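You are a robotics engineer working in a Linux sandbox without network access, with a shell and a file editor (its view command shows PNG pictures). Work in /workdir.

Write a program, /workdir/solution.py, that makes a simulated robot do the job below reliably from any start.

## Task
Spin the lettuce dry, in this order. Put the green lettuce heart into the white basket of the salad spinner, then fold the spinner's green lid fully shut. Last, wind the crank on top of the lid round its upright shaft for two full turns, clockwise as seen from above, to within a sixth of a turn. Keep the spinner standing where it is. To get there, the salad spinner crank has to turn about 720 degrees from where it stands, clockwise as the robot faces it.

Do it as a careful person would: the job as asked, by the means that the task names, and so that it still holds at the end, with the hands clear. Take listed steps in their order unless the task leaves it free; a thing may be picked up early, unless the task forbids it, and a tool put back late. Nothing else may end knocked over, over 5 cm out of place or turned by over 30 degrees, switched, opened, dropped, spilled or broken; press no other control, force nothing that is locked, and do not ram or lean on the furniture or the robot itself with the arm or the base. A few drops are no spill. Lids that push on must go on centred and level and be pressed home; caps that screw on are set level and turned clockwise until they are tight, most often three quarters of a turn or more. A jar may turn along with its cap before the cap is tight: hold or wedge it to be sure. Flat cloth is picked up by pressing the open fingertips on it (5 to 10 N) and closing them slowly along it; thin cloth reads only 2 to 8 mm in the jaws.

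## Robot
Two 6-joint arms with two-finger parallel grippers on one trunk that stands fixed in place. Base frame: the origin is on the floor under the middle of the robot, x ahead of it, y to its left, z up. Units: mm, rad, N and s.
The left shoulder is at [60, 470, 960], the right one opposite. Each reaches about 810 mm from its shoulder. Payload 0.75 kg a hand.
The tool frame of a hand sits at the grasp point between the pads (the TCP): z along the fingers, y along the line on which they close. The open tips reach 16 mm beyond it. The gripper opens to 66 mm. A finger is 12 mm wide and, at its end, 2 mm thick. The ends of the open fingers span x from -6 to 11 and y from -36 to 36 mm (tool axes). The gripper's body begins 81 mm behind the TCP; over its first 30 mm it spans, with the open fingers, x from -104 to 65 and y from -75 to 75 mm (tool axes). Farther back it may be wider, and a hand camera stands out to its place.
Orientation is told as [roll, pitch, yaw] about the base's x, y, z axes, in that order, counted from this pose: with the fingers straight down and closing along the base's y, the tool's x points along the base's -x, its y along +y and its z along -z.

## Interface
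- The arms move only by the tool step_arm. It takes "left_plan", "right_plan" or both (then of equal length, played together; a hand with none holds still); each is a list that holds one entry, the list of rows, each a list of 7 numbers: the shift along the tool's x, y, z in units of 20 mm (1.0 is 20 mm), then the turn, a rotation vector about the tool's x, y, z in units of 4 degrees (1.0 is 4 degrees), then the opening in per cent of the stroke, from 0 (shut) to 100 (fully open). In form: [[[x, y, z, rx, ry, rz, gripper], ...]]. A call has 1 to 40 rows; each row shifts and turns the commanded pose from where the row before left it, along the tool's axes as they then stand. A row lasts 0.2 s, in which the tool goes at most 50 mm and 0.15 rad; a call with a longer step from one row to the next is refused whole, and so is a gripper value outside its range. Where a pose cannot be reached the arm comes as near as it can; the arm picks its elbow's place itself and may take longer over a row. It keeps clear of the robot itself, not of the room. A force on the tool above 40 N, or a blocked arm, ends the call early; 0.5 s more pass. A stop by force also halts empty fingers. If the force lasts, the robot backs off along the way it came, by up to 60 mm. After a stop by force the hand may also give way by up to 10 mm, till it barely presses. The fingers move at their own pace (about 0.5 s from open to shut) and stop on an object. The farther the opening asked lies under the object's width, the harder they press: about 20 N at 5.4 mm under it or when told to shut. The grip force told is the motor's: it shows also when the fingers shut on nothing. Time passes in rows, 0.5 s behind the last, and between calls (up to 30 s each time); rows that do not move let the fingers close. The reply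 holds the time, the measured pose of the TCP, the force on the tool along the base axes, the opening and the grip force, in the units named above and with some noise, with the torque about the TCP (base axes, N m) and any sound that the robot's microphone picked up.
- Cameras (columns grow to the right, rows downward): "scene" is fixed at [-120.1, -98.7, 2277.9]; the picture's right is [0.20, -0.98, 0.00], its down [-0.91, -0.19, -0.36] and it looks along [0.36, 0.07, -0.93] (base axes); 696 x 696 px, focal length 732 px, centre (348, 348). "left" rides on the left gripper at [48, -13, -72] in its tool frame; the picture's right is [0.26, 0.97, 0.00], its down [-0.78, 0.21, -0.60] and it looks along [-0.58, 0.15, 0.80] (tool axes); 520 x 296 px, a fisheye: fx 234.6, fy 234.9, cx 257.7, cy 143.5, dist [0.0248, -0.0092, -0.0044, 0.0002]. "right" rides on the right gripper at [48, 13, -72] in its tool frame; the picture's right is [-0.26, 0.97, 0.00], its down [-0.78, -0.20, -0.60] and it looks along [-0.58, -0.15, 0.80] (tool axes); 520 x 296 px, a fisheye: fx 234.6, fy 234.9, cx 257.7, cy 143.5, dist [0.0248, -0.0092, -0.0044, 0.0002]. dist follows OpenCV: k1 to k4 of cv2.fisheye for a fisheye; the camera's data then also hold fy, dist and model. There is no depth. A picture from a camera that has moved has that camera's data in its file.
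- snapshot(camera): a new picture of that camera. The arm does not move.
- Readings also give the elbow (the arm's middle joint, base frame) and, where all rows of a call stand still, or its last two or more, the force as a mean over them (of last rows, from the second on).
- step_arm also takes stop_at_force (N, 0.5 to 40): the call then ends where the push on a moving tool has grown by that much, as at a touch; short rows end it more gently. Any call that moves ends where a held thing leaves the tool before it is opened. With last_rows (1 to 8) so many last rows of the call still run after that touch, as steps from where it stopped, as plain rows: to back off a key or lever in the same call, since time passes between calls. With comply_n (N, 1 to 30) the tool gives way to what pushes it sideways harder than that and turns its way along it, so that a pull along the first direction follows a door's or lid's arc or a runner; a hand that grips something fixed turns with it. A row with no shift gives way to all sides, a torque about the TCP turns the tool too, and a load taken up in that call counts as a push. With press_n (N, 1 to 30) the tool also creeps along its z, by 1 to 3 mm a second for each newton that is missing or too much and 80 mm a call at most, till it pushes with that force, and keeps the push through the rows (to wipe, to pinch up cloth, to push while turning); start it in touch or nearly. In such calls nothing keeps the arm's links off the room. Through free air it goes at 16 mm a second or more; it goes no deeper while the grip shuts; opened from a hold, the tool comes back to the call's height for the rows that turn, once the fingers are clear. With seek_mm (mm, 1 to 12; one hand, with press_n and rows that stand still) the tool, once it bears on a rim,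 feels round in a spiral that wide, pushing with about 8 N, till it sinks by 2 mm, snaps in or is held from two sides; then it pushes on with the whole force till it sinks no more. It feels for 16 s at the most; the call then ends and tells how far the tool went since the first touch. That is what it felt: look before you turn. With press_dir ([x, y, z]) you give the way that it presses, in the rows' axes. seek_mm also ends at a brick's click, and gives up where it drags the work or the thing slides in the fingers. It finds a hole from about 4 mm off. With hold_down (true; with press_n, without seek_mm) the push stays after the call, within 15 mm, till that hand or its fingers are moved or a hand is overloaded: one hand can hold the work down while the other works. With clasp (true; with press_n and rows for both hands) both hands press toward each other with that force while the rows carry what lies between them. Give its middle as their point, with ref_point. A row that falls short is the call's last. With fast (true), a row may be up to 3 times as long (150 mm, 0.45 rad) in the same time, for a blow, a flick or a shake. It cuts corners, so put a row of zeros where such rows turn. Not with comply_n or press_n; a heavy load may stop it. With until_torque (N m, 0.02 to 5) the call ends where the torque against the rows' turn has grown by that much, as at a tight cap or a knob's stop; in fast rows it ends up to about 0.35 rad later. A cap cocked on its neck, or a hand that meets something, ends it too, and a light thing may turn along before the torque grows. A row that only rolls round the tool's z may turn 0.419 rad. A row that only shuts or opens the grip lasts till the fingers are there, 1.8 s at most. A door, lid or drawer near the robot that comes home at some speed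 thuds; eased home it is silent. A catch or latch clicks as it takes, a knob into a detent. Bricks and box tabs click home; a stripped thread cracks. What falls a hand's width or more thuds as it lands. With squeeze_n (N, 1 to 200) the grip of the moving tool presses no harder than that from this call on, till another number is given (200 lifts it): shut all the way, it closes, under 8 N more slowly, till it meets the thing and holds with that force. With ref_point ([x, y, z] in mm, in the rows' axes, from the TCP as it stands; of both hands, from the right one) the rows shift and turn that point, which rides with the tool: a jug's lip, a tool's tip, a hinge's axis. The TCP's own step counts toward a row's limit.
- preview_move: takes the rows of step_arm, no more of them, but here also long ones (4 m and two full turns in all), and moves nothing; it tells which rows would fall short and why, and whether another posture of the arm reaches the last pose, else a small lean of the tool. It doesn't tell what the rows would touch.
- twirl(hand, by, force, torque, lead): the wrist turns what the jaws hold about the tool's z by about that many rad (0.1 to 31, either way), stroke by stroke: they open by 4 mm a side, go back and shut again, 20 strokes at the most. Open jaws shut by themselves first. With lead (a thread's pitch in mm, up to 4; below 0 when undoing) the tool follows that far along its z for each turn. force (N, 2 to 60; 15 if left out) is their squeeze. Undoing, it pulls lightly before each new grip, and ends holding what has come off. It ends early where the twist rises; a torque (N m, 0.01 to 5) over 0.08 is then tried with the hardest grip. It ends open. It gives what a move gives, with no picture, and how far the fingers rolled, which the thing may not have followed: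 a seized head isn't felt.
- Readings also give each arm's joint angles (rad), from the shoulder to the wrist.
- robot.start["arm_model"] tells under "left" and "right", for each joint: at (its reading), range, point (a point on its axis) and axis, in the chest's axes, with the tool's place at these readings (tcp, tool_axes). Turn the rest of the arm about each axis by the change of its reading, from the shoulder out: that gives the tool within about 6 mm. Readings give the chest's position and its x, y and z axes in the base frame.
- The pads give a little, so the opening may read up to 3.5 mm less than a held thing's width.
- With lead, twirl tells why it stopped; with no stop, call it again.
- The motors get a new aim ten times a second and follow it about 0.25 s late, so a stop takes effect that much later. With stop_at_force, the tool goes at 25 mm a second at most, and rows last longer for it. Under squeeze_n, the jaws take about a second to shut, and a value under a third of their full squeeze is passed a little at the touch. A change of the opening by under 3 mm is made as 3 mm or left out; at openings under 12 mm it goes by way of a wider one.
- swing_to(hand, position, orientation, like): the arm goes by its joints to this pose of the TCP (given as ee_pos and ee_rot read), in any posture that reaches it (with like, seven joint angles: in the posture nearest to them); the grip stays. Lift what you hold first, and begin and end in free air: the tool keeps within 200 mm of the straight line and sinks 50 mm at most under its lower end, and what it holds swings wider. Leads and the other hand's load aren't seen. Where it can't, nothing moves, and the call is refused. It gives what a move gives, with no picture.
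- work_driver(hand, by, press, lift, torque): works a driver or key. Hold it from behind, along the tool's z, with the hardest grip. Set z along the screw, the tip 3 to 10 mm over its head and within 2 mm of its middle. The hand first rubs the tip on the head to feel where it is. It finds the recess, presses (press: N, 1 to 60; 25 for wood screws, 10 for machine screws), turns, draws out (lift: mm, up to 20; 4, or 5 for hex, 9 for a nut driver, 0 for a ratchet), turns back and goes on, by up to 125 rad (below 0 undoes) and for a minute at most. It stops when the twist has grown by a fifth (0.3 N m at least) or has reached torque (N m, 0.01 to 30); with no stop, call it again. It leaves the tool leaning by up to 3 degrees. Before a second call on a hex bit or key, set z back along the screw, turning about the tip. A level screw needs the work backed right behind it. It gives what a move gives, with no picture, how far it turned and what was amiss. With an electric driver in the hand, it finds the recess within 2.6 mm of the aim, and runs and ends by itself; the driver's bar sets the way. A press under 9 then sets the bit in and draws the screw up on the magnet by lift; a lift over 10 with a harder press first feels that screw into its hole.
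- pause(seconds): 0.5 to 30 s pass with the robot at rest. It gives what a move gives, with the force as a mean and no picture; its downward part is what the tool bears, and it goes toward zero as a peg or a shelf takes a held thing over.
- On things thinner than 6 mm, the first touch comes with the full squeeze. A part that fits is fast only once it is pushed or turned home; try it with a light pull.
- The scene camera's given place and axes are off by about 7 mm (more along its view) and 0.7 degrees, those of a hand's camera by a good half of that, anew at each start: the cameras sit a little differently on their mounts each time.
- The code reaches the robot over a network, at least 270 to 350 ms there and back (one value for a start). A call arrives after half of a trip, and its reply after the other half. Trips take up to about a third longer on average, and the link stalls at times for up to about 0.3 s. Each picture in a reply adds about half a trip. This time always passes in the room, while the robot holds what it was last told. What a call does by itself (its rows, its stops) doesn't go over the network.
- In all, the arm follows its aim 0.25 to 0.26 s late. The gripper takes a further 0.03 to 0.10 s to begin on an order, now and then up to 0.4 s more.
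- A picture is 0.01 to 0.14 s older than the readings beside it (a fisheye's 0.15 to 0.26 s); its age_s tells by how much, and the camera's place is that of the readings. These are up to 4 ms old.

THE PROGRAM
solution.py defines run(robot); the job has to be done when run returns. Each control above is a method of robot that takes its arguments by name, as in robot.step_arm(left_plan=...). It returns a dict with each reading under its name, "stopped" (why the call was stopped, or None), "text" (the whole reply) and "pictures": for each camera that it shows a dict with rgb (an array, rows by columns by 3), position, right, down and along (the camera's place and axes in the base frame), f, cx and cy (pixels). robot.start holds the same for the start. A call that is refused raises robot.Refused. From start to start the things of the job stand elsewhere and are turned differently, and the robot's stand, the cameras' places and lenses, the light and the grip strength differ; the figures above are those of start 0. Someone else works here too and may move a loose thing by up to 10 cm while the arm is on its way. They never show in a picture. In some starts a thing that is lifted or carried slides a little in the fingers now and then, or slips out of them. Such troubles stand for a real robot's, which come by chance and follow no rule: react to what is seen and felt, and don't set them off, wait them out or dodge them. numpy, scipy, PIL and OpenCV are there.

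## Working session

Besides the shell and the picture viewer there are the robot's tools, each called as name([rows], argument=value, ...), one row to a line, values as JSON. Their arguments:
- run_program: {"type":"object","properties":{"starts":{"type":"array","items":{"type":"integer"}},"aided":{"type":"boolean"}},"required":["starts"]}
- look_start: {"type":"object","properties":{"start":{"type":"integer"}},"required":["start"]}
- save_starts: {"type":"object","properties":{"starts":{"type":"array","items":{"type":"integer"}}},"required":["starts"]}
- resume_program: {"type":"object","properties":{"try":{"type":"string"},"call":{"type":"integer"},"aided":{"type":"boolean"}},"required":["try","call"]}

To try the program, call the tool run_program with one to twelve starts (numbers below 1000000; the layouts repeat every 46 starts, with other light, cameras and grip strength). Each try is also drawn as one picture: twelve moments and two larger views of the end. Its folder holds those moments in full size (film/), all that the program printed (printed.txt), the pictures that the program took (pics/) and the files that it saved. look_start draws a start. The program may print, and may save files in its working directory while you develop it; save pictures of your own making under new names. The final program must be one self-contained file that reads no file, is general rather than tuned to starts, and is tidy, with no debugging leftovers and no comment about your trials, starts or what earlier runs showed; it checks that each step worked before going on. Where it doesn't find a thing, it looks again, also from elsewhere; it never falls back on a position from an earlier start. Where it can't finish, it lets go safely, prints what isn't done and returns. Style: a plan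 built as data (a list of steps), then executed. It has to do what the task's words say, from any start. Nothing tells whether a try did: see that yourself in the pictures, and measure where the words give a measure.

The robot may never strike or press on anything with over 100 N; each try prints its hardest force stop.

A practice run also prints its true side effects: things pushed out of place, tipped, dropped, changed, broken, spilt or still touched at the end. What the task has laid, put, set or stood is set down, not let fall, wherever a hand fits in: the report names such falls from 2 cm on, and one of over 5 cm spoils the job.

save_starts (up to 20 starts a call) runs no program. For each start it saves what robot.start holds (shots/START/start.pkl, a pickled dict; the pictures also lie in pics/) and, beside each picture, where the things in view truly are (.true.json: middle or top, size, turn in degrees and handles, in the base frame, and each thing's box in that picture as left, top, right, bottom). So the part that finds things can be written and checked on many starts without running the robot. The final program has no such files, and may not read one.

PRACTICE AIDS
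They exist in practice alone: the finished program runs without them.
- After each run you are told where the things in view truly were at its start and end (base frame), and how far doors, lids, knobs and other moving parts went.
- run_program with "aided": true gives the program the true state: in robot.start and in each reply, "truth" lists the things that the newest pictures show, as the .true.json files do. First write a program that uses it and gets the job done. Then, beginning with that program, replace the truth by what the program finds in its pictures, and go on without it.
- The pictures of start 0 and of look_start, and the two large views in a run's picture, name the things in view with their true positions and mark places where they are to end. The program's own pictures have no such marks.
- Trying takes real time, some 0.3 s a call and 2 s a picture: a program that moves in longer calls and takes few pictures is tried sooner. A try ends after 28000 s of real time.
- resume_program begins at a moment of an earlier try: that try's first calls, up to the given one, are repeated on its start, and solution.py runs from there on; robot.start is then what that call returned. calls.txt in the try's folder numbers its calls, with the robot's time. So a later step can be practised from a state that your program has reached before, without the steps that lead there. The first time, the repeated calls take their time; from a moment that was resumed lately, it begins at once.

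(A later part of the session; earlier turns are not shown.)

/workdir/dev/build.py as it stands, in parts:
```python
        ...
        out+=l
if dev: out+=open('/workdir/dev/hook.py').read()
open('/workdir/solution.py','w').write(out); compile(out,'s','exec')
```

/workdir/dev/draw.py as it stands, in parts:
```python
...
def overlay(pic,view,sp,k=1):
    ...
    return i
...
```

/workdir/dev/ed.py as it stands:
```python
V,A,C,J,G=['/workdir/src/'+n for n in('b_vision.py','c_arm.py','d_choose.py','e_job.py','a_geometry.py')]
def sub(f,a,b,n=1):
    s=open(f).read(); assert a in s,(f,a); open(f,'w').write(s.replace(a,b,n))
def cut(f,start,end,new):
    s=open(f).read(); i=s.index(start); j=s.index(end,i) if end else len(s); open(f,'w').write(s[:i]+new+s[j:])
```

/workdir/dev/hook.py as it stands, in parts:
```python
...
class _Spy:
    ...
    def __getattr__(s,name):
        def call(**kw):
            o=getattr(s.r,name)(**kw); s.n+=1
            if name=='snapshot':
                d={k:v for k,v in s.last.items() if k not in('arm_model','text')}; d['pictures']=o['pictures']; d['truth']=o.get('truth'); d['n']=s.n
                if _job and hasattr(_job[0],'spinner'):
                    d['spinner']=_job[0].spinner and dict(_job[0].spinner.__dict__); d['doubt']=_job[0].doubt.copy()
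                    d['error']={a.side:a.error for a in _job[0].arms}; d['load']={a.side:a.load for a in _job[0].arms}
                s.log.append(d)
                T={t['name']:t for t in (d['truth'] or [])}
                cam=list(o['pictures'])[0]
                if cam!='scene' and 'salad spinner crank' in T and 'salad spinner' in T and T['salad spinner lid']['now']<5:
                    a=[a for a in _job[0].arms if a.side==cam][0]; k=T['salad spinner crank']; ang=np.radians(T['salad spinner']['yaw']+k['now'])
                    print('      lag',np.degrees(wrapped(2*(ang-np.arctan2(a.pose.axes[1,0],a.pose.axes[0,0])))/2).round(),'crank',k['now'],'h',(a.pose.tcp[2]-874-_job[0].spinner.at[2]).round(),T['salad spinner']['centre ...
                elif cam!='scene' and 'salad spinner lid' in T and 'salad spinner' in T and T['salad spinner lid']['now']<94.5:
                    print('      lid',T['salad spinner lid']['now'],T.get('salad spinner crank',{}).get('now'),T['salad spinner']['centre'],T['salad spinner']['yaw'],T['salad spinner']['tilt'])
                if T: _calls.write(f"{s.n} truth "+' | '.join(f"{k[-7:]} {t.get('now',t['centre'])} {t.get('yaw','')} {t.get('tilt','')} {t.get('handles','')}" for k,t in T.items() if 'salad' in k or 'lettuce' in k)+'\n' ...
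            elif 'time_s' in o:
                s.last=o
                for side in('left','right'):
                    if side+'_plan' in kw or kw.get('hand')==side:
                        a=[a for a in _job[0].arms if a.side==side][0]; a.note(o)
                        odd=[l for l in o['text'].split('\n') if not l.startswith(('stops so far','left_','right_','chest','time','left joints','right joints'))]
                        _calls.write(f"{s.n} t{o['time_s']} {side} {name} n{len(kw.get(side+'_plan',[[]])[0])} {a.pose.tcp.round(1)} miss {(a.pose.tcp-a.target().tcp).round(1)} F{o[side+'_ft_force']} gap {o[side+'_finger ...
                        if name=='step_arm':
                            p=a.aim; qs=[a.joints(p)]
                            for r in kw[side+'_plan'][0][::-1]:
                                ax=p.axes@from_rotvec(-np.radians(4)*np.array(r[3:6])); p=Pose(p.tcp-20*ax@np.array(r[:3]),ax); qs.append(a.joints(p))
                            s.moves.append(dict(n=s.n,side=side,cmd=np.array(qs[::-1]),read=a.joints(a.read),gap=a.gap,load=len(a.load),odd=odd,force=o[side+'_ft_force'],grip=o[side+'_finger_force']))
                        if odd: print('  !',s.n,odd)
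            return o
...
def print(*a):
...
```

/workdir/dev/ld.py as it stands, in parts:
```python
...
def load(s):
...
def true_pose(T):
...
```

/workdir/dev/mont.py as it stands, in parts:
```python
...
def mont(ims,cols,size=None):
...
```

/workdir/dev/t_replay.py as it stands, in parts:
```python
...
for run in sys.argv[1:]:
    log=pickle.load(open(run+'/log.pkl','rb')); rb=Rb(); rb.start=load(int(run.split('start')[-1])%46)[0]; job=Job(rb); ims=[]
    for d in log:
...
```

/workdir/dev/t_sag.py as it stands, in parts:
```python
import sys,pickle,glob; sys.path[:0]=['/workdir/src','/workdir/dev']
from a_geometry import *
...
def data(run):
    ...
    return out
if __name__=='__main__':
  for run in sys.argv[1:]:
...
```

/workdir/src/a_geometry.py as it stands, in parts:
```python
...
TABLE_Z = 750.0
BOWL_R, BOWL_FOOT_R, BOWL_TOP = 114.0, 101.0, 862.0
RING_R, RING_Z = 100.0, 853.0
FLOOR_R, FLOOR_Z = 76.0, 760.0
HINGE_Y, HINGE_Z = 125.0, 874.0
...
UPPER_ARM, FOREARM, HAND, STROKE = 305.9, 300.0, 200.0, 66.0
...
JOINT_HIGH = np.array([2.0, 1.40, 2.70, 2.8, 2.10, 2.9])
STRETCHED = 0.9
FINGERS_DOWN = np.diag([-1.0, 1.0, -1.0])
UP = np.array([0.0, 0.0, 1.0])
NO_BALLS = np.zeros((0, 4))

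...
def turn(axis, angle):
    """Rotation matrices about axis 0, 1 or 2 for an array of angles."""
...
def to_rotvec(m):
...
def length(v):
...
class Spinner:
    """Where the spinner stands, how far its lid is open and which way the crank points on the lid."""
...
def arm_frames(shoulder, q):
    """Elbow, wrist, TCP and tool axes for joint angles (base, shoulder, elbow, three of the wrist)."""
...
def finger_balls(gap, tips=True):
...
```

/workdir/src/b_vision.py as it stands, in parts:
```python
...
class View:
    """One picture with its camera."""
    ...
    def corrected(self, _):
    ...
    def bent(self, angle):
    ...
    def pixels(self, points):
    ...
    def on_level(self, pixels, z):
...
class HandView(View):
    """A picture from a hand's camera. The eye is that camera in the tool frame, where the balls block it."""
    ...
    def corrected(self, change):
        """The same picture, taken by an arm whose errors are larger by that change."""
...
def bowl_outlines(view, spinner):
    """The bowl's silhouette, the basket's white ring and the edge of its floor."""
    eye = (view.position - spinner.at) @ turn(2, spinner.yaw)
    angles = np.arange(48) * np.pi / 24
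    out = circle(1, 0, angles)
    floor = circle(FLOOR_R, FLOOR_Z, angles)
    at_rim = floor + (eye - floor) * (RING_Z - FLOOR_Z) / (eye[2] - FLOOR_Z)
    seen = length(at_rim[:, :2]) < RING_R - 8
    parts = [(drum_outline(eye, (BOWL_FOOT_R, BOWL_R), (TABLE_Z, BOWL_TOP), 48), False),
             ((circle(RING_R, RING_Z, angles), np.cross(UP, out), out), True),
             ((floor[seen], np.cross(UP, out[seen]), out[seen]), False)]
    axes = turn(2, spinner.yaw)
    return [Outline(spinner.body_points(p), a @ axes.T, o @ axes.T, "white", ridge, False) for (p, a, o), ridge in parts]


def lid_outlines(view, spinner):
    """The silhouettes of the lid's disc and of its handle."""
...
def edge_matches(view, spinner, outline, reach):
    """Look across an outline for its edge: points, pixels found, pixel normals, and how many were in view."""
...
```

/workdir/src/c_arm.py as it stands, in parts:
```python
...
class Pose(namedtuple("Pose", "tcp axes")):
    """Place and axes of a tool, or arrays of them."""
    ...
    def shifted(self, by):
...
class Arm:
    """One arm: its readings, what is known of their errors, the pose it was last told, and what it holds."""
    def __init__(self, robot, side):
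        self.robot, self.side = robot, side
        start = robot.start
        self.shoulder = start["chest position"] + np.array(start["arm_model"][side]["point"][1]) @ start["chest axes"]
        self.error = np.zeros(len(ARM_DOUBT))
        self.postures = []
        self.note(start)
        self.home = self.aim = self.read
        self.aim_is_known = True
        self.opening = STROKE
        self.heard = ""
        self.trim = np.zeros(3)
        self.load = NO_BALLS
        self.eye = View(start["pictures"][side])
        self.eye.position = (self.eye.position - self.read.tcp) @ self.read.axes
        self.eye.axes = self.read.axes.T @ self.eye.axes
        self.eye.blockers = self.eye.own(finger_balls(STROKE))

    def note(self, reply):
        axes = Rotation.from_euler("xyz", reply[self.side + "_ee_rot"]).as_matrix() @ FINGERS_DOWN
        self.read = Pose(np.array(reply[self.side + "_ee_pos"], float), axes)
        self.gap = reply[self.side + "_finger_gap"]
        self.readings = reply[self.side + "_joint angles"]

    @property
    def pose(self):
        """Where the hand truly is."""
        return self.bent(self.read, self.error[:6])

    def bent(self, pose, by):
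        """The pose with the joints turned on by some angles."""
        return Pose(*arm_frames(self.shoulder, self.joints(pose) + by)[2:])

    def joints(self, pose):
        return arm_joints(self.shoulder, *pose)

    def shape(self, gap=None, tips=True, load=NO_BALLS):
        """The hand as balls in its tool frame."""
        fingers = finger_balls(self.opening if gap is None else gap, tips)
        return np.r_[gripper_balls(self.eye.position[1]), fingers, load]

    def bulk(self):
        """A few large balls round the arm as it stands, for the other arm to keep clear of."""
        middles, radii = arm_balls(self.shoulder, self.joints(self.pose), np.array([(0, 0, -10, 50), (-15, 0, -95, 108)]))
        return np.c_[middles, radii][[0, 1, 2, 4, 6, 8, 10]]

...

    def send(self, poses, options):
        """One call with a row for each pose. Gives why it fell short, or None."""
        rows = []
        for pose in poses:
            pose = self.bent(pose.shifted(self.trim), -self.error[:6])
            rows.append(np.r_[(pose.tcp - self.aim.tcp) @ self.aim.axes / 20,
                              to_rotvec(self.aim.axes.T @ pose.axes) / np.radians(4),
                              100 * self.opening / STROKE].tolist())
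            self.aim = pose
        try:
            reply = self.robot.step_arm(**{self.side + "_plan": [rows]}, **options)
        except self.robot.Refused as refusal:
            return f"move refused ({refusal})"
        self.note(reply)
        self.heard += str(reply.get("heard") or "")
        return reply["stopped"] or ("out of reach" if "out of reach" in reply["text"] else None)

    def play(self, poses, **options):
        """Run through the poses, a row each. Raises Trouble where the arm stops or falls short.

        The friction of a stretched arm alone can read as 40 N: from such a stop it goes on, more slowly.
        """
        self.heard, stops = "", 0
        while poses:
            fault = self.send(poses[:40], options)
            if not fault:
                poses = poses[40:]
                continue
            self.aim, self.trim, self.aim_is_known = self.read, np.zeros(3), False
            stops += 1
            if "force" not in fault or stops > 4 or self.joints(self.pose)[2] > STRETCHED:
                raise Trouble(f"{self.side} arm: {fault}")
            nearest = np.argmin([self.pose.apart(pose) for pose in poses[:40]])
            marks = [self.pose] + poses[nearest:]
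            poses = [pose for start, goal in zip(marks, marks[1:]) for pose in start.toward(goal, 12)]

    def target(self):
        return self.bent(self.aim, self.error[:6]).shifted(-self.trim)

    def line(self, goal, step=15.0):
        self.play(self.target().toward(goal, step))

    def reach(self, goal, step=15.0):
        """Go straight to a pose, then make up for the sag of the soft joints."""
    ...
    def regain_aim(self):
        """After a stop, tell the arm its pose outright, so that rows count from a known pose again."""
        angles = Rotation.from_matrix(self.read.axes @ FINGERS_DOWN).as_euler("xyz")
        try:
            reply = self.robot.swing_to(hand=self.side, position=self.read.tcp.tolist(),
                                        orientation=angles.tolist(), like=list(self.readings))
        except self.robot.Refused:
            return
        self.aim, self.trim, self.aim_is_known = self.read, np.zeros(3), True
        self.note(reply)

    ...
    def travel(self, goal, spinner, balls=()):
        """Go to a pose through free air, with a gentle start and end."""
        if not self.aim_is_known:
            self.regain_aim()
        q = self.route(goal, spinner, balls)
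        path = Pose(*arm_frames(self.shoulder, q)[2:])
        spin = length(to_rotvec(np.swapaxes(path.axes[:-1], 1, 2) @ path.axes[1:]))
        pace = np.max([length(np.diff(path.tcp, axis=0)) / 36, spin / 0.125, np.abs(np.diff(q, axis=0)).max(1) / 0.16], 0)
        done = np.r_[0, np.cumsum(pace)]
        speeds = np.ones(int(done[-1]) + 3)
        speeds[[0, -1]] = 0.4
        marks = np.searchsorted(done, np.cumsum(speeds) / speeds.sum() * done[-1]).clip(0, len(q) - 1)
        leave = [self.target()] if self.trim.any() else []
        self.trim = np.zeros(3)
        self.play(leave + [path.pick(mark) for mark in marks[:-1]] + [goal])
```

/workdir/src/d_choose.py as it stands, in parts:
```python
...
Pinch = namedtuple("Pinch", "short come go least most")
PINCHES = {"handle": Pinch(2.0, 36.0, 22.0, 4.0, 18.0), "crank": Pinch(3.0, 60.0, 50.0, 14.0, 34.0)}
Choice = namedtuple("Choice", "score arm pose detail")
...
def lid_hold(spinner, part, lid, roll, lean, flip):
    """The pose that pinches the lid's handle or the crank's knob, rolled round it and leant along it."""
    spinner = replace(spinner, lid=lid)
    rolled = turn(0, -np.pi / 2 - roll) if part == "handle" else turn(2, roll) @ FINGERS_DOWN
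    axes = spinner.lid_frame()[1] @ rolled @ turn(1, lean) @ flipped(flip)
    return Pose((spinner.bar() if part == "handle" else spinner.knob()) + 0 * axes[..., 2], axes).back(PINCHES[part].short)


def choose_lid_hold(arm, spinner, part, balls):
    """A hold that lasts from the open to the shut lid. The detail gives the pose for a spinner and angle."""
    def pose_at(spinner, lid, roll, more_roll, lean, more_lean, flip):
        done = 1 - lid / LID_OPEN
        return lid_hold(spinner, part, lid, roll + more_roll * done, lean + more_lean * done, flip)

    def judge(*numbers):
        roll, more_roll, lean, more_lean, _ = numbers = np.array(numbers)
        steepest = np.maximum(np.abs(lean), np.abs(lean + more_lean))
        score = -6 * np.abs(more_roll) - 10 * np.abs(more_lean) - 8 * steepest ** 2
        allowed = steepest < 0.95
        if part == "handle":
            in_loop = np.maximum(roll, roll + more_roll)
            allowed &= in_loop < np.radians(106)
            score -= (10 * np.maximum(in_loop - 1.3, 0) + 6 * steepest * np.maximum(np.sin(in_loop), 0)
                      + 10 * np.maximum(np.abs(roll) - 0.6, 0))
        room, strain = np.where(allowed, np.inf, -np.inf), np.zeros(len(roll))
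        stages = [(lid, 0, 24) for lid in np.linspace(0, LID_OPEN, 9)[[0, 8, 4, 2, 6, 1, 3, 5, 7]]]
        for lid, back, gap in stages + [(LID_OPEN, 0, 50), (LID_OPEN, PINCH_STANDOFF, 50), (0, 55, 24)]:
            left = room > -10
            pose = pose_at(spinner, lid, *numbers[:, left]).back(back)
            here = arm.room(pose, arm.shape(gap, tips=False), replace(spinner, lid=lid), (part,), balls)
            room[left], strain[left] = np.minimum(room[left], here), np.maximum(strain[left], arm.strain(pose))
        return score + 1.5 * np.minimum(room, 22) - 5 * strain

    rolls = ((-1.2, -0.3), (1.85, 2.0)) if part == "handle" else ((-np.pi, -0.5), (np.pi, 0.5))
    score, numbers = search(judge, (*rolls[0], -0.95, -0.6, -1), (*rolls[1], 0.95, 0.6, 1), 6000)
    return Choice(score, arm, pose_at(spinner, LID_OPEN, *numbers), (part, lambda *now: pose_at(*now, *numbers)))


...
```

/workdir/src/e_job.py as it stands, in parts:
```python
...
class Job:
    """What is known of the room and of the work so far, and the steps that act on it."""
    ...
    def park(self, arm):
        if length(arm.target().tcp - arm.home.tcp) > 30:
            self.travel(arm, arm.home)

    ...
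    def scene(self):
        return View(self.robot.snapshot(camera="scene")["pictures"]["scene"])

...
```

View /tmp/log.png

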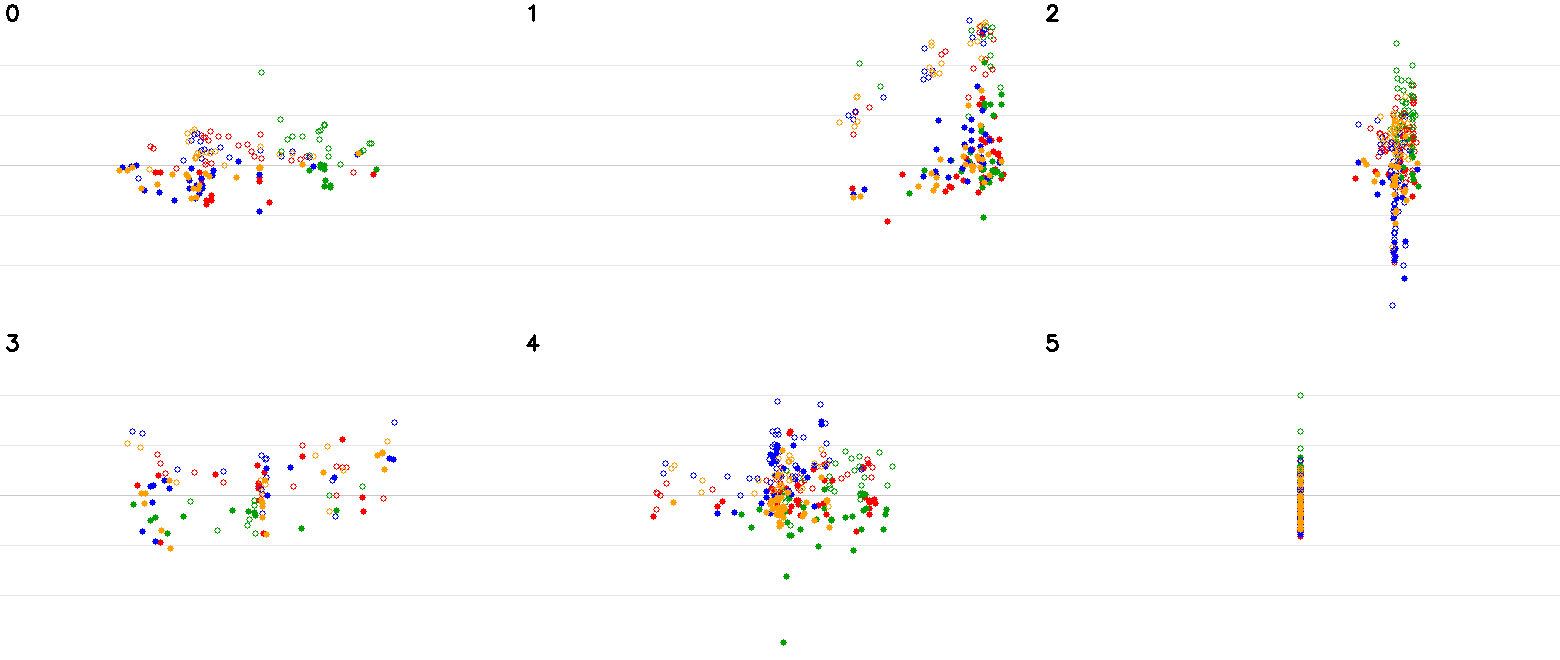

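```bash
cd /workdir && cat > dev/t_sag3.py <<'E'
from t_sag import *
for run in sys.argv[1:]:
  for side in('left','right'):
    D=[d for d in data(run) if d['side']==side]; o=[]
    if len(D)<10: continue
    for j in range(6):
        for s in(-1,1):
            S=[d for d in D if s*d['lastrow'][j]>0.01 and s*d['moved'][j]>0.03]
            out=np.array([length(arm_frames(np.zeros(3),d['read'])[1][:2])/1000 for d in S]); e=np.array([d['err'][j] for d in S])
            if j==1 and s<0: e=e/out
            o.append(f"{np.median(e):.3f}({len(S)})" if len(S) else '-')
    print(run[-7:],side,*o)
E
python3 dev/t_sag3.py runs/011_start*
python3 - <<'E'
import sys; sys.path.insert(0,'/workdir/dev')
from ed import *
s=open(A).read().replace('self.target()','self.target'); open(A,'w').write(s)
s=open(J).read().replace('arm.target()','arm.target'); open(J,'w').write(s)
s=open('/workdir/dev/hook.py').read().replace('a.target()','a.target'); open('/workdir/dev/hook.py','w').write(s)
sub(A,'''    def target(self):
        return self.bent(self.aim, self.error[:6]).shifted(-self.trim)

''','')
sub(A,'''        self.home = self.aim = self.read
        self.aim_is_known = True
''','''        self.home = self.read
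        self.start_anew(True)
''')
sub(A,"        self.trim = np.zeros(3)\n        self.load","        self.load")
cut(A,'    @property\n    def pose','    def joints(','''    @property
    def pose(self):
        """Where the hand truly is."""
        return self.posed(self.joints(self.read) + self.error[:6])

    def start_anew(self, aim_is_known):
        """Count rows from the pose that is read. The aim is what the motors are told, the target what is meant."""
        self.aim, self.target, self.aim_is_known = self.read, self.pose, aim_is_known
        self.trim, self.boost, self.wish = np.zeros(3), np.zeros(6), self.joints(self.read)

    def posed(self, q):
        return Pose(*arm_frames(self.shoulder, q)[2:])

''')
cut(A,'    def send(','        try:\n            reply = self.robot.step_arm','''    def aim_for(self, pose):
        """What to tell the motors for a pose: less the errors of their readings, and ahead by their friction."""
        wish = self.joints(pose.shifted(self.trim)) - self.error[:6]
        weight = [0, SAG * length((arm_frames(self.shoulder, wish)[1] - self.shoulder)[:2]), 0, 0, 0, 0]
        self.boost = np.clip(self.boost + np.clip(4 * (wish - self.wish), -0.016, 0.016), -FRICTION - weight, FRICTION)
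        self.target, self.wish = pose, wish
        return self.posed(wish + self.boost)

    def send(self, poses, options):
        """One call with a row for each pose. Gives why it fell short, or None."""
        rows = []
        for aim in map(self.aim_for, poses):
            rows.append(np.r_[(aim.tcp - self.aim.tcp) @ self.aim.axes / 20,
                              to_rotvec(self.aim.axes.T @ aim.axes) / np.radians(4),
                              100 * self.opening / STROKE].tolist())
            self.aim = aim
''')
sub(A,"self.aim, self.trim, self.aim_is_known = self.read, np.zeros(3), False","self.start_anew(False)")
sub(A,"self.aim, self.trim, self.aim_is_known = self.read, np.zeros(3), True","self.start_anew(True)")
sub(A,"path = Pose(*arm_frames(self.shoulder, q)[2:])","path = self.posed(q)")
sub(A,"length(np.diff(path.tcp, axis=0)) / 36, spin / 0.125","length(np.diff(path.tcp, axis=0)) / 32, spin / 0.1")
sub(G,"STRETCHED = 0.9\n","STRETCHED = 0.9\n# How far the joints trail their aim, and how much more a rising shoulder does for each mm of reach.\nFRICTION, SAG = np.array([0.005, 0.002, 0.005, 0.004, 0.004, 0.005]), 7e-5\n")
sub(C,'''    rolled = turn(0, -np.pi / 2 - roll) if part == "handle" else turn(2, roll) @ FINGERS_DOWN''','''    rolled = turn(0, -np.pi / 2 - roll) if part == "handle" else turn(2, spinner.crank + roll) @ FINGERS_DOWN''')
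sub(C,"((-np.pi, -0.5), (np.pi, 0.5))","((-0.15, 0), (0.15, 0))")
sub(C,'"crank": Pinch(3.0,','"crank": Pinch(-3.0,')
E
cat > dev/t_plan.py <<'E'
import sys,time; sys.path[:0]=['/workdir/src','/workdir/dev']
from e_job import *; from ld import *
np.set_printoptions(legacy='1.25',suppress=True,linewidth=170)
class Rb: pass
def desc(p): return round(np.degrees(np.arccos(-p.axes[2,2])))
for s in [int(a) for a in sys.argv[1:]] or range(36):
    st,T=load(s); x,y,yaw=true_pose(T); sp=Spinner(np.array([x,y,0]),yaw); rb=Rb(); rb.start=st
    L,R=Arm(rb,'left'),Arm(rb,'right'); out=[s,round(x),round(y),round(np.degrees(yaw))]
    for part in('handle','crank'):
        c=max((choose_lid_hold(a,sp,part,()) for a in(L,R)),key=lambda c:c.score); out+=[part,c.arm.side[0],np.round(c.score)]
        if np.isfinite(c.score): out+=[np.round(np.degrees(c.detail[1].__closure__[0].cell_contents[:4]))]
    print(*out)
E
python3 dev/t_plan.py
```

```text
_start1 left 0.007(17) -0.008(10) 0.073(10) -0.002(17) 0.012(27) 0.000(10) 0.007(7) 0.005(10) 0.005(23) -0.003(23) 0.002(16) -0.006(22)
_start1 right 0.002(5) -0.003(1) 0.084(3) -0.005(5) 0.005(7) -0.003(1) -0.000(4) -0.015(2) 0.007(3) 0.001(6) 0.010(2) -0.003(4)
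_start3 right 0.009(17) -0.002(9) 0.094(9) -0.002(18) 0.019(24) 0.003(12) -0.002(8) -0.008(7) 0.006(23) -0.009(24) 0.010(13) -0.002(24)
_start4 left 0.005(13) -0.007(18) 0.082(11) 0.001(15) -0.003(25) -0.017(14) 0.013(9) 0.003(9) 0.012(25) 0.009(25) 0.001(13) -0.007(26)
_start4 right 0.004(4) 0.002(2) 0.076(4) -0.004(3) 0.005(6) -0.005(4) -0.006(3) -0.014(2) 0.008(4) -0.003(6) 0.009(3) -0.000(3)
_start6 left 0.004(14) -0.004(15) 0.093(12) 0.001(16) 0.011(25) -0.006(14) 0.016(8) 0.001(9) 0.005(24) -0.005(23) 0.004(12) -0.006(25)
_start6 right 0.003(4) 0.004(1) 0.076(4) -0.007(4) 0.008(4) -0.004(4) -0.001(2) -0.014(3) 0.007(5) -0.005(5) 0.006(3) -0.001(3)
0 369 73 -135 handle l 18.0 [-53.  60.  33.   0.] crank r 32.0 [-6.  0. 16. -0.]
1 561 69 -2 handle r -24.0 [-41.  14.  18.   2.] crank l 29.0 [ -9.   0. -37.   0.]
2 398 -101 -26 handle r 23.0 [-57.  51. -10.  -0.] crank l 26.0 [ -9.   0. -44.  -0.]
3 484 -9 56 handle r 22.0 [35.  5. 47.  0.] crank r 27.0 [  7.   0. -46.   0.]
4 458 60 100 handle l 3.0 [ 35.  63. -21.  -0.] crank l 33.0 [-2.  0.  3. -0.]
5 448 -75 11 handle r 24.0 [-37.  31.  36.  -4.] crank l -inf
6 447 48 101 handle l 5.0 [ 34.  50. -32.  -1.] crank l 33.0 [-3.  0.  4.  0.]
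7 531 71 -15 handle l -5.0 [33. 40. 50. -0.] crank l 31.0 [ -8.   0. -30.  -0.]
8 347 6 174 handle l 22.0 [-56.  54. -19.   1.] crank r 33.0 [-4.  0. -4.  0.]
9 301 -24 -167 handle l 19.0 [-69.  68.   9.  -0.] crank r 33.0 [-5.  0.  0. -0.]
10 323 -4 -175 handle l 22.0 [-64.  58.  -2.  -1.] crank r 33.0 [-5.  0.  0.  0.]
11 361 13 -70 handle l 19.0 [-30.  87.  29.  -2.] crank l -inf
12 449 139 -127 handle l 19.0 [-56.  61.  28.   1.] crank r 26.0 [-8.  0. 50. -0.]
13 392 105 75 handle l 16.0 [36. 63. -4. -1.] crank l 30.0 [ -7.   0. -28.  -0.]
14 368 70 -175 handle l 25.0 [-48.  41. -14.  -1.] crank r 31.0 [ 9.  0. 13.  4.]
15 441 -90 -3 handle r 24.0 [-50.  43.  23.  -2.] crank l -inf
16 442 100 -159 handle l 23.0 [-57.  51.  -7.   2.] crank r 31.0 [ 8.  0. 29. -0.]
17 466 106 -43 handle l 27.0 [ 9.  5. 36. -4.] crank l 28.0 [  5.   0. -41.   0.]
18 371 31 179 handle l 23.0 [-57.  52. -14.  -1.] crank r 32.0 [8. 0. 9. 0.]
19 362 3 -159 handle l 20.0 [-69.  62.   7.   0.] crank r 33.0 [-2.  0.  3.  0.]
20 402 -29 23 handle r 25.0 [-40.  34.  35.  -2.] crank l 28.0 [ -9.   0. -43.   0.]
21 438 20 58 handle r 24.0 [34.  2. 43.  0.] crank l 28.0 [ 9.  0. 42. -0.]
22 350 42 -78 handle l 20.0 [-35.  87.  23.  -4.] crank l -inf
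23 390 60 -38 handle l 28.0 [34. 10. 27.  0.] crank l 32.0 [  7.   0. -22.  -0.]
24 478 114 75 handle l -inf crank l 33.0 [-4.  0. -6. -0.]
25 343 86 -92 handle l 21.0 [-38.  88.  15.  -3.] crank l -inf
26 393 -24 -52 handle l 23.0 [32. 22. 40. -0.] crank l 27.0 [  9.   0. -46.   0.]
27 365 -68 -97 handle r 20.0 [-40.  91. -17.   2.] crank l -inf
28 426 106 -144 handle l 22.0 [-59.  56.  13.   2.] crank r 32.0 [ 8.  0. 23. -0.]
29 438 55 87 handle l -4.0 [ 34.  71. -18.  -3.] crank l 33.0 [-4.  0. -6. -0.]
30 393 89 -161 handle l 24.0 [-54.  51.  -2.   2.] crank r 32.0 [ 8.  0. 20. -0.]
31 553 29 142 handle l 19.0 [-36.  43. -50.  -1.] crank l 25.0 [-7.  0. 48. -3.]
32 392 78 95 handle l 22.0 [ 38.  41. -24.  -1.] crank l 31.0 [ 8.  0. -5.  0.]
33 405 35 -91 handle l 16.0 [-58. 106.  15.   0.] crank l -inf
34 384 16 -69 handle l 19.0 [-32.  83.  31.  -2.] crank l -inf
35 436 60 75 handle r -13.0 [26. 49. 49.  4.] crank l 33.0 [ 6.  0.  5. -0.]
```

```bash
cd /workdir && cat > dev/t_geo.py <<'E'
import sys,pickle,time; sys.path[:0]=['/workdir/src','/workdir/dev']
from e_job import *; from draw import *
np.set_printoptions(legacy='1.25',suppress=True,linewidth=200)
class Rb: pass
def views(run):
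    log=pickle.load(open(run+'/log.pkl','rb')); rb=Rb(); rb.start=load(int(run.split('start')[-1])%46)[0]; job=Job(rb)
    for d,nx in zip(log,log[1:]):
        cam=list(d['pictures'])[0]
        if cam=='scene' or not d['spinner']: continue
        arm=job.arms[cam=='right']
        v=HandView(d['pictures'][cam],arm.shoulder,arm.eye,np.r_[finger_balls(d[cam+'_finger_gap']),d['load'][cam]+[0,0,0,12]])
        seen=not np.allclose(nx['error'][cam],d['error'][cam])
        yield d,cam,v.corrected(nx['error'][cam]),replace(Spinner(**nx['spinner']),lid=d['spinner']['lid']),seen
if __name__=='__main__':
  rows=[]; ims=[]
  for run in sys.argv[1:]:
    for d,cam,v,sp,seen in views(run):
        if not seen or not sp.lid: continue
        out=[]
        for o in lid_outlines(v,sp)+bowl_outlines(v,sp):
            if not len(o.points): out+=[np.nan]; continue
            p,f,n,_=edge_matches(v,sp,o,10); mm=-np.sum((v.pixels(p)-f)*n,-1)*length(p-v.position)/235
            if o.channel=='white' and len(o.points)==48 and not o.ridge:
                for part in(p[:,2]>800,p[:,2]<800): out+=[np.median(mm[part]) if part.sum()>4 else np.nan]
            else: out+=[np.median(mm) if len(mm)>4 else np.nan]
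        e=v.position-sp.at-800*UP; el=np.degrees(np.arctan2(e[2],length(e[:2])))
        rows.append([el,length(e)]+out); ims.append((el,overlay(d['pictures'][cam],v,sp)))
  print('elev dist disc handle top foot ring floor')
  for r in sorted(rows): print(np.round(r,1))
  ims.sort(key=lambda a:a[0]); cv2.imwrite('/tmp/log.png',mont([i for _,i in ims[:9]],3))
E
python3 dev/t_geo.py runs/011_start*
```

```text
elev dist disc handle top foot ring floor
[ 13.2 324.4  -0.7   0.    0.8  -0.7  -0.9   nan]
[ 14.5 401.7   0.    0.   -1.1 -12.6  -2.7   nan]
[ 17.3 363.3   0.   -0.8   0.9   nan  -1.6   nan]
[ 21.9 365.6  -0.6   0.   -0.9  -9.7   2.    nan]
[ 23.3 362.6   0.   -0.8   0.8  -7.9   0.    nan]
[ 24.8 311.4   0.    0.5   nan   nan   nan   nan]
[ 25.7 394.4  -0.5   0.6   nan -14.4  -0.6   nan]
[ 27.9 427.2   0.    1.4   2.1  -9.5   0.    nan]
[ 28.2 351.2   0.    0.    1.3   nan  -0.8   nan]
[ 28.3 418.5  -0.6   0.8   1.  -11.5  -0.9   nan]
[ 29.8 406.2   0.    0.    0.9 -12.3  -0.9   nan]
[ 32.3 410.9   0.    nan   nan -10.8  -0.7  14.6]
[ 38.8 465.7  -0.6   1.1   1.   -6.1   2.4  -2.3]
[ 39.3 366.4   0.   -0.8   0.7   nan   0.   -0.9]
[ 40.4 483.1  -0.2  -0.6   2.3  -8.9   0.4   nan]
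[ 40.9 439.1   0.    1.9   1.   -5.1   0.8  -1.1]
[ 41.9 449.    0.9   0.6   1.   -8.4   0.   -1.1]
[ 45.6 489.    0.    0.    1.1  -5.1   0.   -1.2]
[ 47.7 479.1   0.    0.5   0.5  -5.9   0.9  -1.2]
[ 48.3 476.1   0.4   0.5   1.1  -3.    0.9   0. ]
[ 52.3 486.3   0.   -0.5   0.   -2.6   0.   -1.2]
[ 52.6 481.1   0.    0.5   0.   -1.    0.   -1.2]
[ 52.7 462.2   0.6   0.    0.   -3.9   0.   -1.1]
[ 52.8 486.1   0.8   0.8   0.9  -3.6   0.8   0. ]
[ 53.7 481.7   0.    0.4   0.9  -2.1   9.6   0. ]
[ 54.5 502.7   0.9   0.6   0.   -3.8   2.6   0. ]
[ 56.2 511.    0.8   0.    0.5  -2.2  11.6  -0.6]
[ 56.8 446.1  -0.5   0.3   nan   nan   nan   nan]
[ 61.4 494.    0.   -0.5   0.4   0.    0.9   0. ]
[ 65.1 209.9   0.    nan  -0.4   nan   0.2   nan   0.6]
[ 65.5 205.3   0.    nan  -0.4   nan   0.    nan   0.8]
[ 73.8 217.4   0.4   nan  -0.4   nan  -0.4   nan   0. ]
[ 74.1 219.9  -1.6   nan  -0.6   nan   0.4   nan   0.6]
```

View /tmp/log.png

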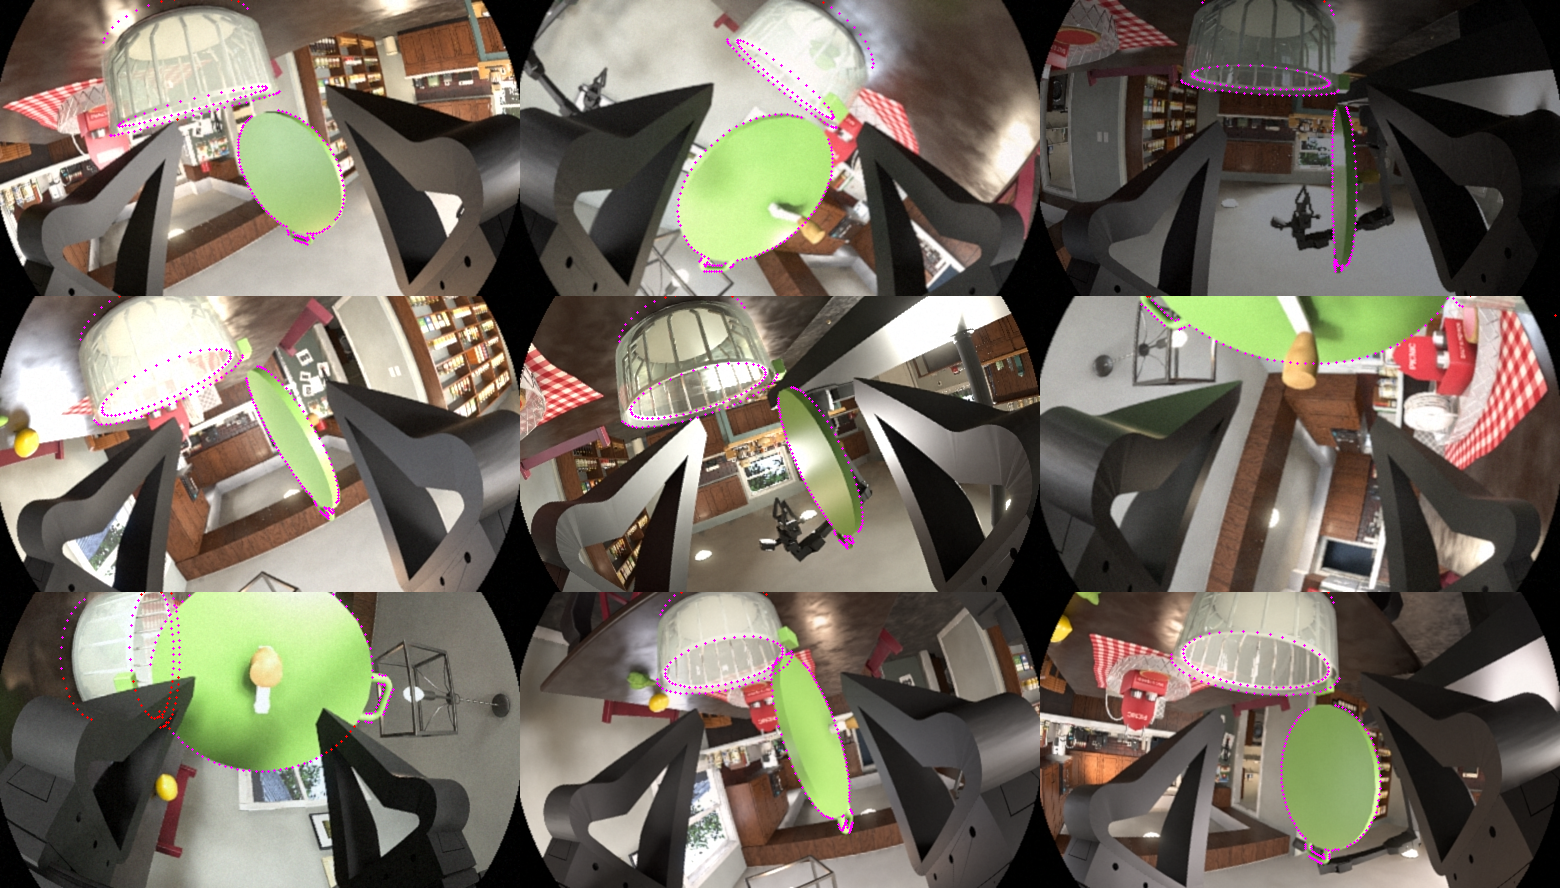

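```bash
cd /workdir && python3 - <<'E'
import sys,json,collections,pickle; sys.path.insert(0,'dev')
import numpy as np
seen=collections.defaultdict(list)
import glob
for f in glob.glob('shots/*/pics/*.true.json'):
    for t in json.load(open(f))['things']:
        seen[t['name']].append((*t['centre'][:2],t.get('top_z',t.get('foot_top_z',[0,t['centre'][2]])[1])))
for run in glob.glob('runs/01*/log.pkl'):
    for d in pickle.load(open(run,'rb')):
        for t in d['truth'] or []: seen[t['name']].append((*t['centre'][:2],t.get('top_z',t.get('foot_top_z',[0,t['centre'][2]])[1])))
for k,v in seen.items(): v=np.array(v); print(k,len(v),v.min(0),v.max(0))
E
python3 - <<'E'
import sys; sys.path[:0]=['/workdir/src','/workdir/dev']
from draw import *
ims=[load(s)[0]['pictures']['scene']['rgb'][60:480,150:560,::-1] for s in (1,3,5,7,9,12,20,24,31,33,17,27)]
cv2.imwrite('/tmp/log.png',mont(ims,4))
E
```

```text
lettuce heart 291 [ 304. -415.  788.] [ 721.   96. 1000.]
salad spinner 291 [303. -94. 862.] [561. 134. 865.]
salad spinner lid 291 [ 261. -152.  870.] [ 566.  202. 1001.]
salad spinner crank 291 [ 216. -202.  912.] [ 613.  241. 1004.]
lemon 96 [ 471. -457.  807.] [904. -96. 807.]
salad spinner basket 173 [444. -15. 774.] [561.  76. 775.]
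cork coaster 582 [746. -30. 762.] [831. 224. 790.]
pepper shaker 56 [847. -67. 849.] [897. -67. 849.]
salt shaker 57 [858. -16. 849.] [908. -16. 849.]
table caddy 31 [892. -50. 970.] [942. -50. 970.]
toothpick shaker 9 [986. -59. 849.] [986. -59. 849.]
oval serving tray 9 [980. -30. 797.] [980. -30. 797.]
```

View /tmp/log.png

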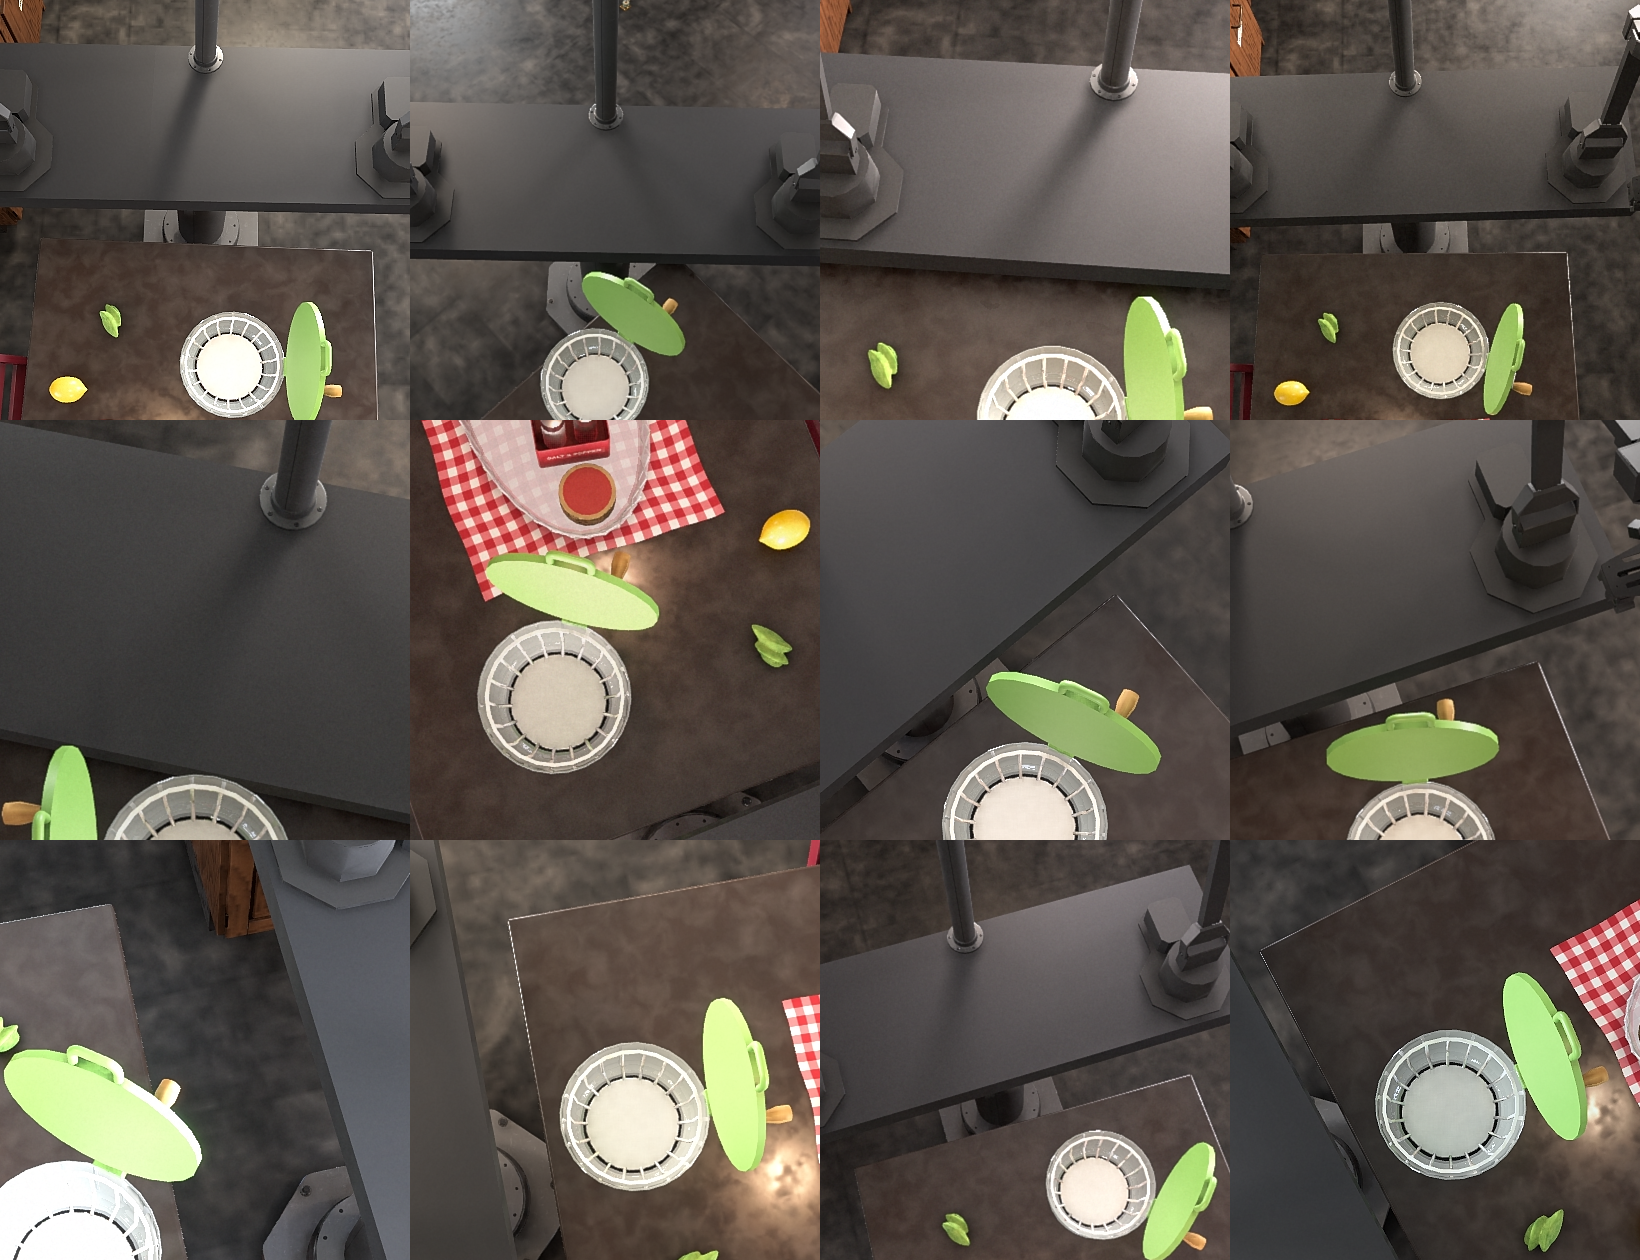

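```bash
cd /workdir && python3 - <<'E'
import sys; sys.path[:0]=['/workdir/src','/workdir/dev']
from draw import *
for s,px in((1,(205,58)),(3,(605-410,116)),(5,(1115-820,80)),(9,(293,502-420))):
    v=View(load(s)[0]['pictures']['scene']); p=np.array(px,float)+[150,60]; c=v.on_level(p,835); print(c.round(), length(v.on_level(p+[1,0],835)-c).round(2))
from ed import *
sub(G,"BOWL_R, BOWL_FOOT_R, BOWL_TOP = 114.0, 101.0, 862.0","BOWL_R, BOWL_TOP, FOOT_R, FOOT_Z = 114.5, 862.0, 104.0, 765.0")
sub(G,"FLOOR_R, FLOOR_Z = 76.0","FLOOR_R, FLOOR_Z = 75.5")
sub(V,"(BOWL_FOOT_R, BOWL_R), (TABLE_Z, BOWL_TOP)","(FOOT_R, BOWL_R), (FOOT_Z, BOWL_TOP)")
E
python3 dev/t_geo.py runs/011_start* | tail -34 | cut -c1-60 | awk 'NR%2'; cat dev/t_scene.py
```

```text
[-210.  -15.  835.] 2.55
[-203.  -12.  835.] 2.6
[-226.   13.  835.] 1.9
[-211.   -5.  835.] 1.33
elev dist disc handle top foot ring floor
[ 14.5 401.7   0.    0.   -1.1  -2.4  -2.7   nan]
[ 21.9 365.6  -0.6   0.   -0.9  -0.6   2.    nan]
[ 24.8 311.4   0.    0.5   nan   nan   nan   nan]
[ 27.9 427.2   0.    1.4   2.1  -2.5   0.    nan]
[ 28.3 418.5  -0.6   0.8   0.   -4.1  -0.9   nan]
[ 32.3 410.9   0.    nan   nan  -3.1  -0.7  14.6]
[ 39.3 366.4   0.   -0.8   0.   -0.7   0.    0. ]
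[ 40.9 439.1   0.    1.9   1.   -1.8   0.8  -1.1]
[ 45.6 489.    0.    0.    1.1   0.    0.   -1.2]
[ 48.3 476.1   0.4   0.5   1.1  -1.    0.9   0. ]
[ 52.6 481.1   0.    0.5  -0.9   1.    0.   -1.2]
[ 52.8 486.1   0.8   0.8   0.   -2.    0.8   0. ]
[ 54.5 502.7   0.9   0.6   0.   -2.1   2.6   0. ]
[ 56.8 446.1  -0.5   0.3   nan   nan   nan   nan]
[ 65.1 209.9   0.    nan  -0.7   nan   0.2   nan   1.1]
[ 73.8 217.4   0.4   nan  -0.8   nan  -0.4   nan   0.6]
from draw import *; import time,os
for s in [int(a) for a in sys.argv[1:]] or range(36):
    st,T=load(s); tp=true_pose(T); t=time.time(); v=View(st['pictures']['scene'])
    g=search_spinner(v,LID_OPEN); sp,sh=fit_spinner(v,g,10); L=spot_lettuce(v,sp)
    print(s,'coarse',(g.at-sp.at).round()[:2],round(np.degrees(wrapped(g.yaw-sp.yaw))),'err',(sp.at-[*tp[:2],0]).round(),round(np.degrees(wrapped(sp.yaw-tp[2])),1),np.round(sh,2),'let',L and ((L.middle-T['lettuce heart']['centre']).round()[:2],round(np.degrees(L.heading))%180,L.size.round(),L.whole),round(time.time()-t,1))
```

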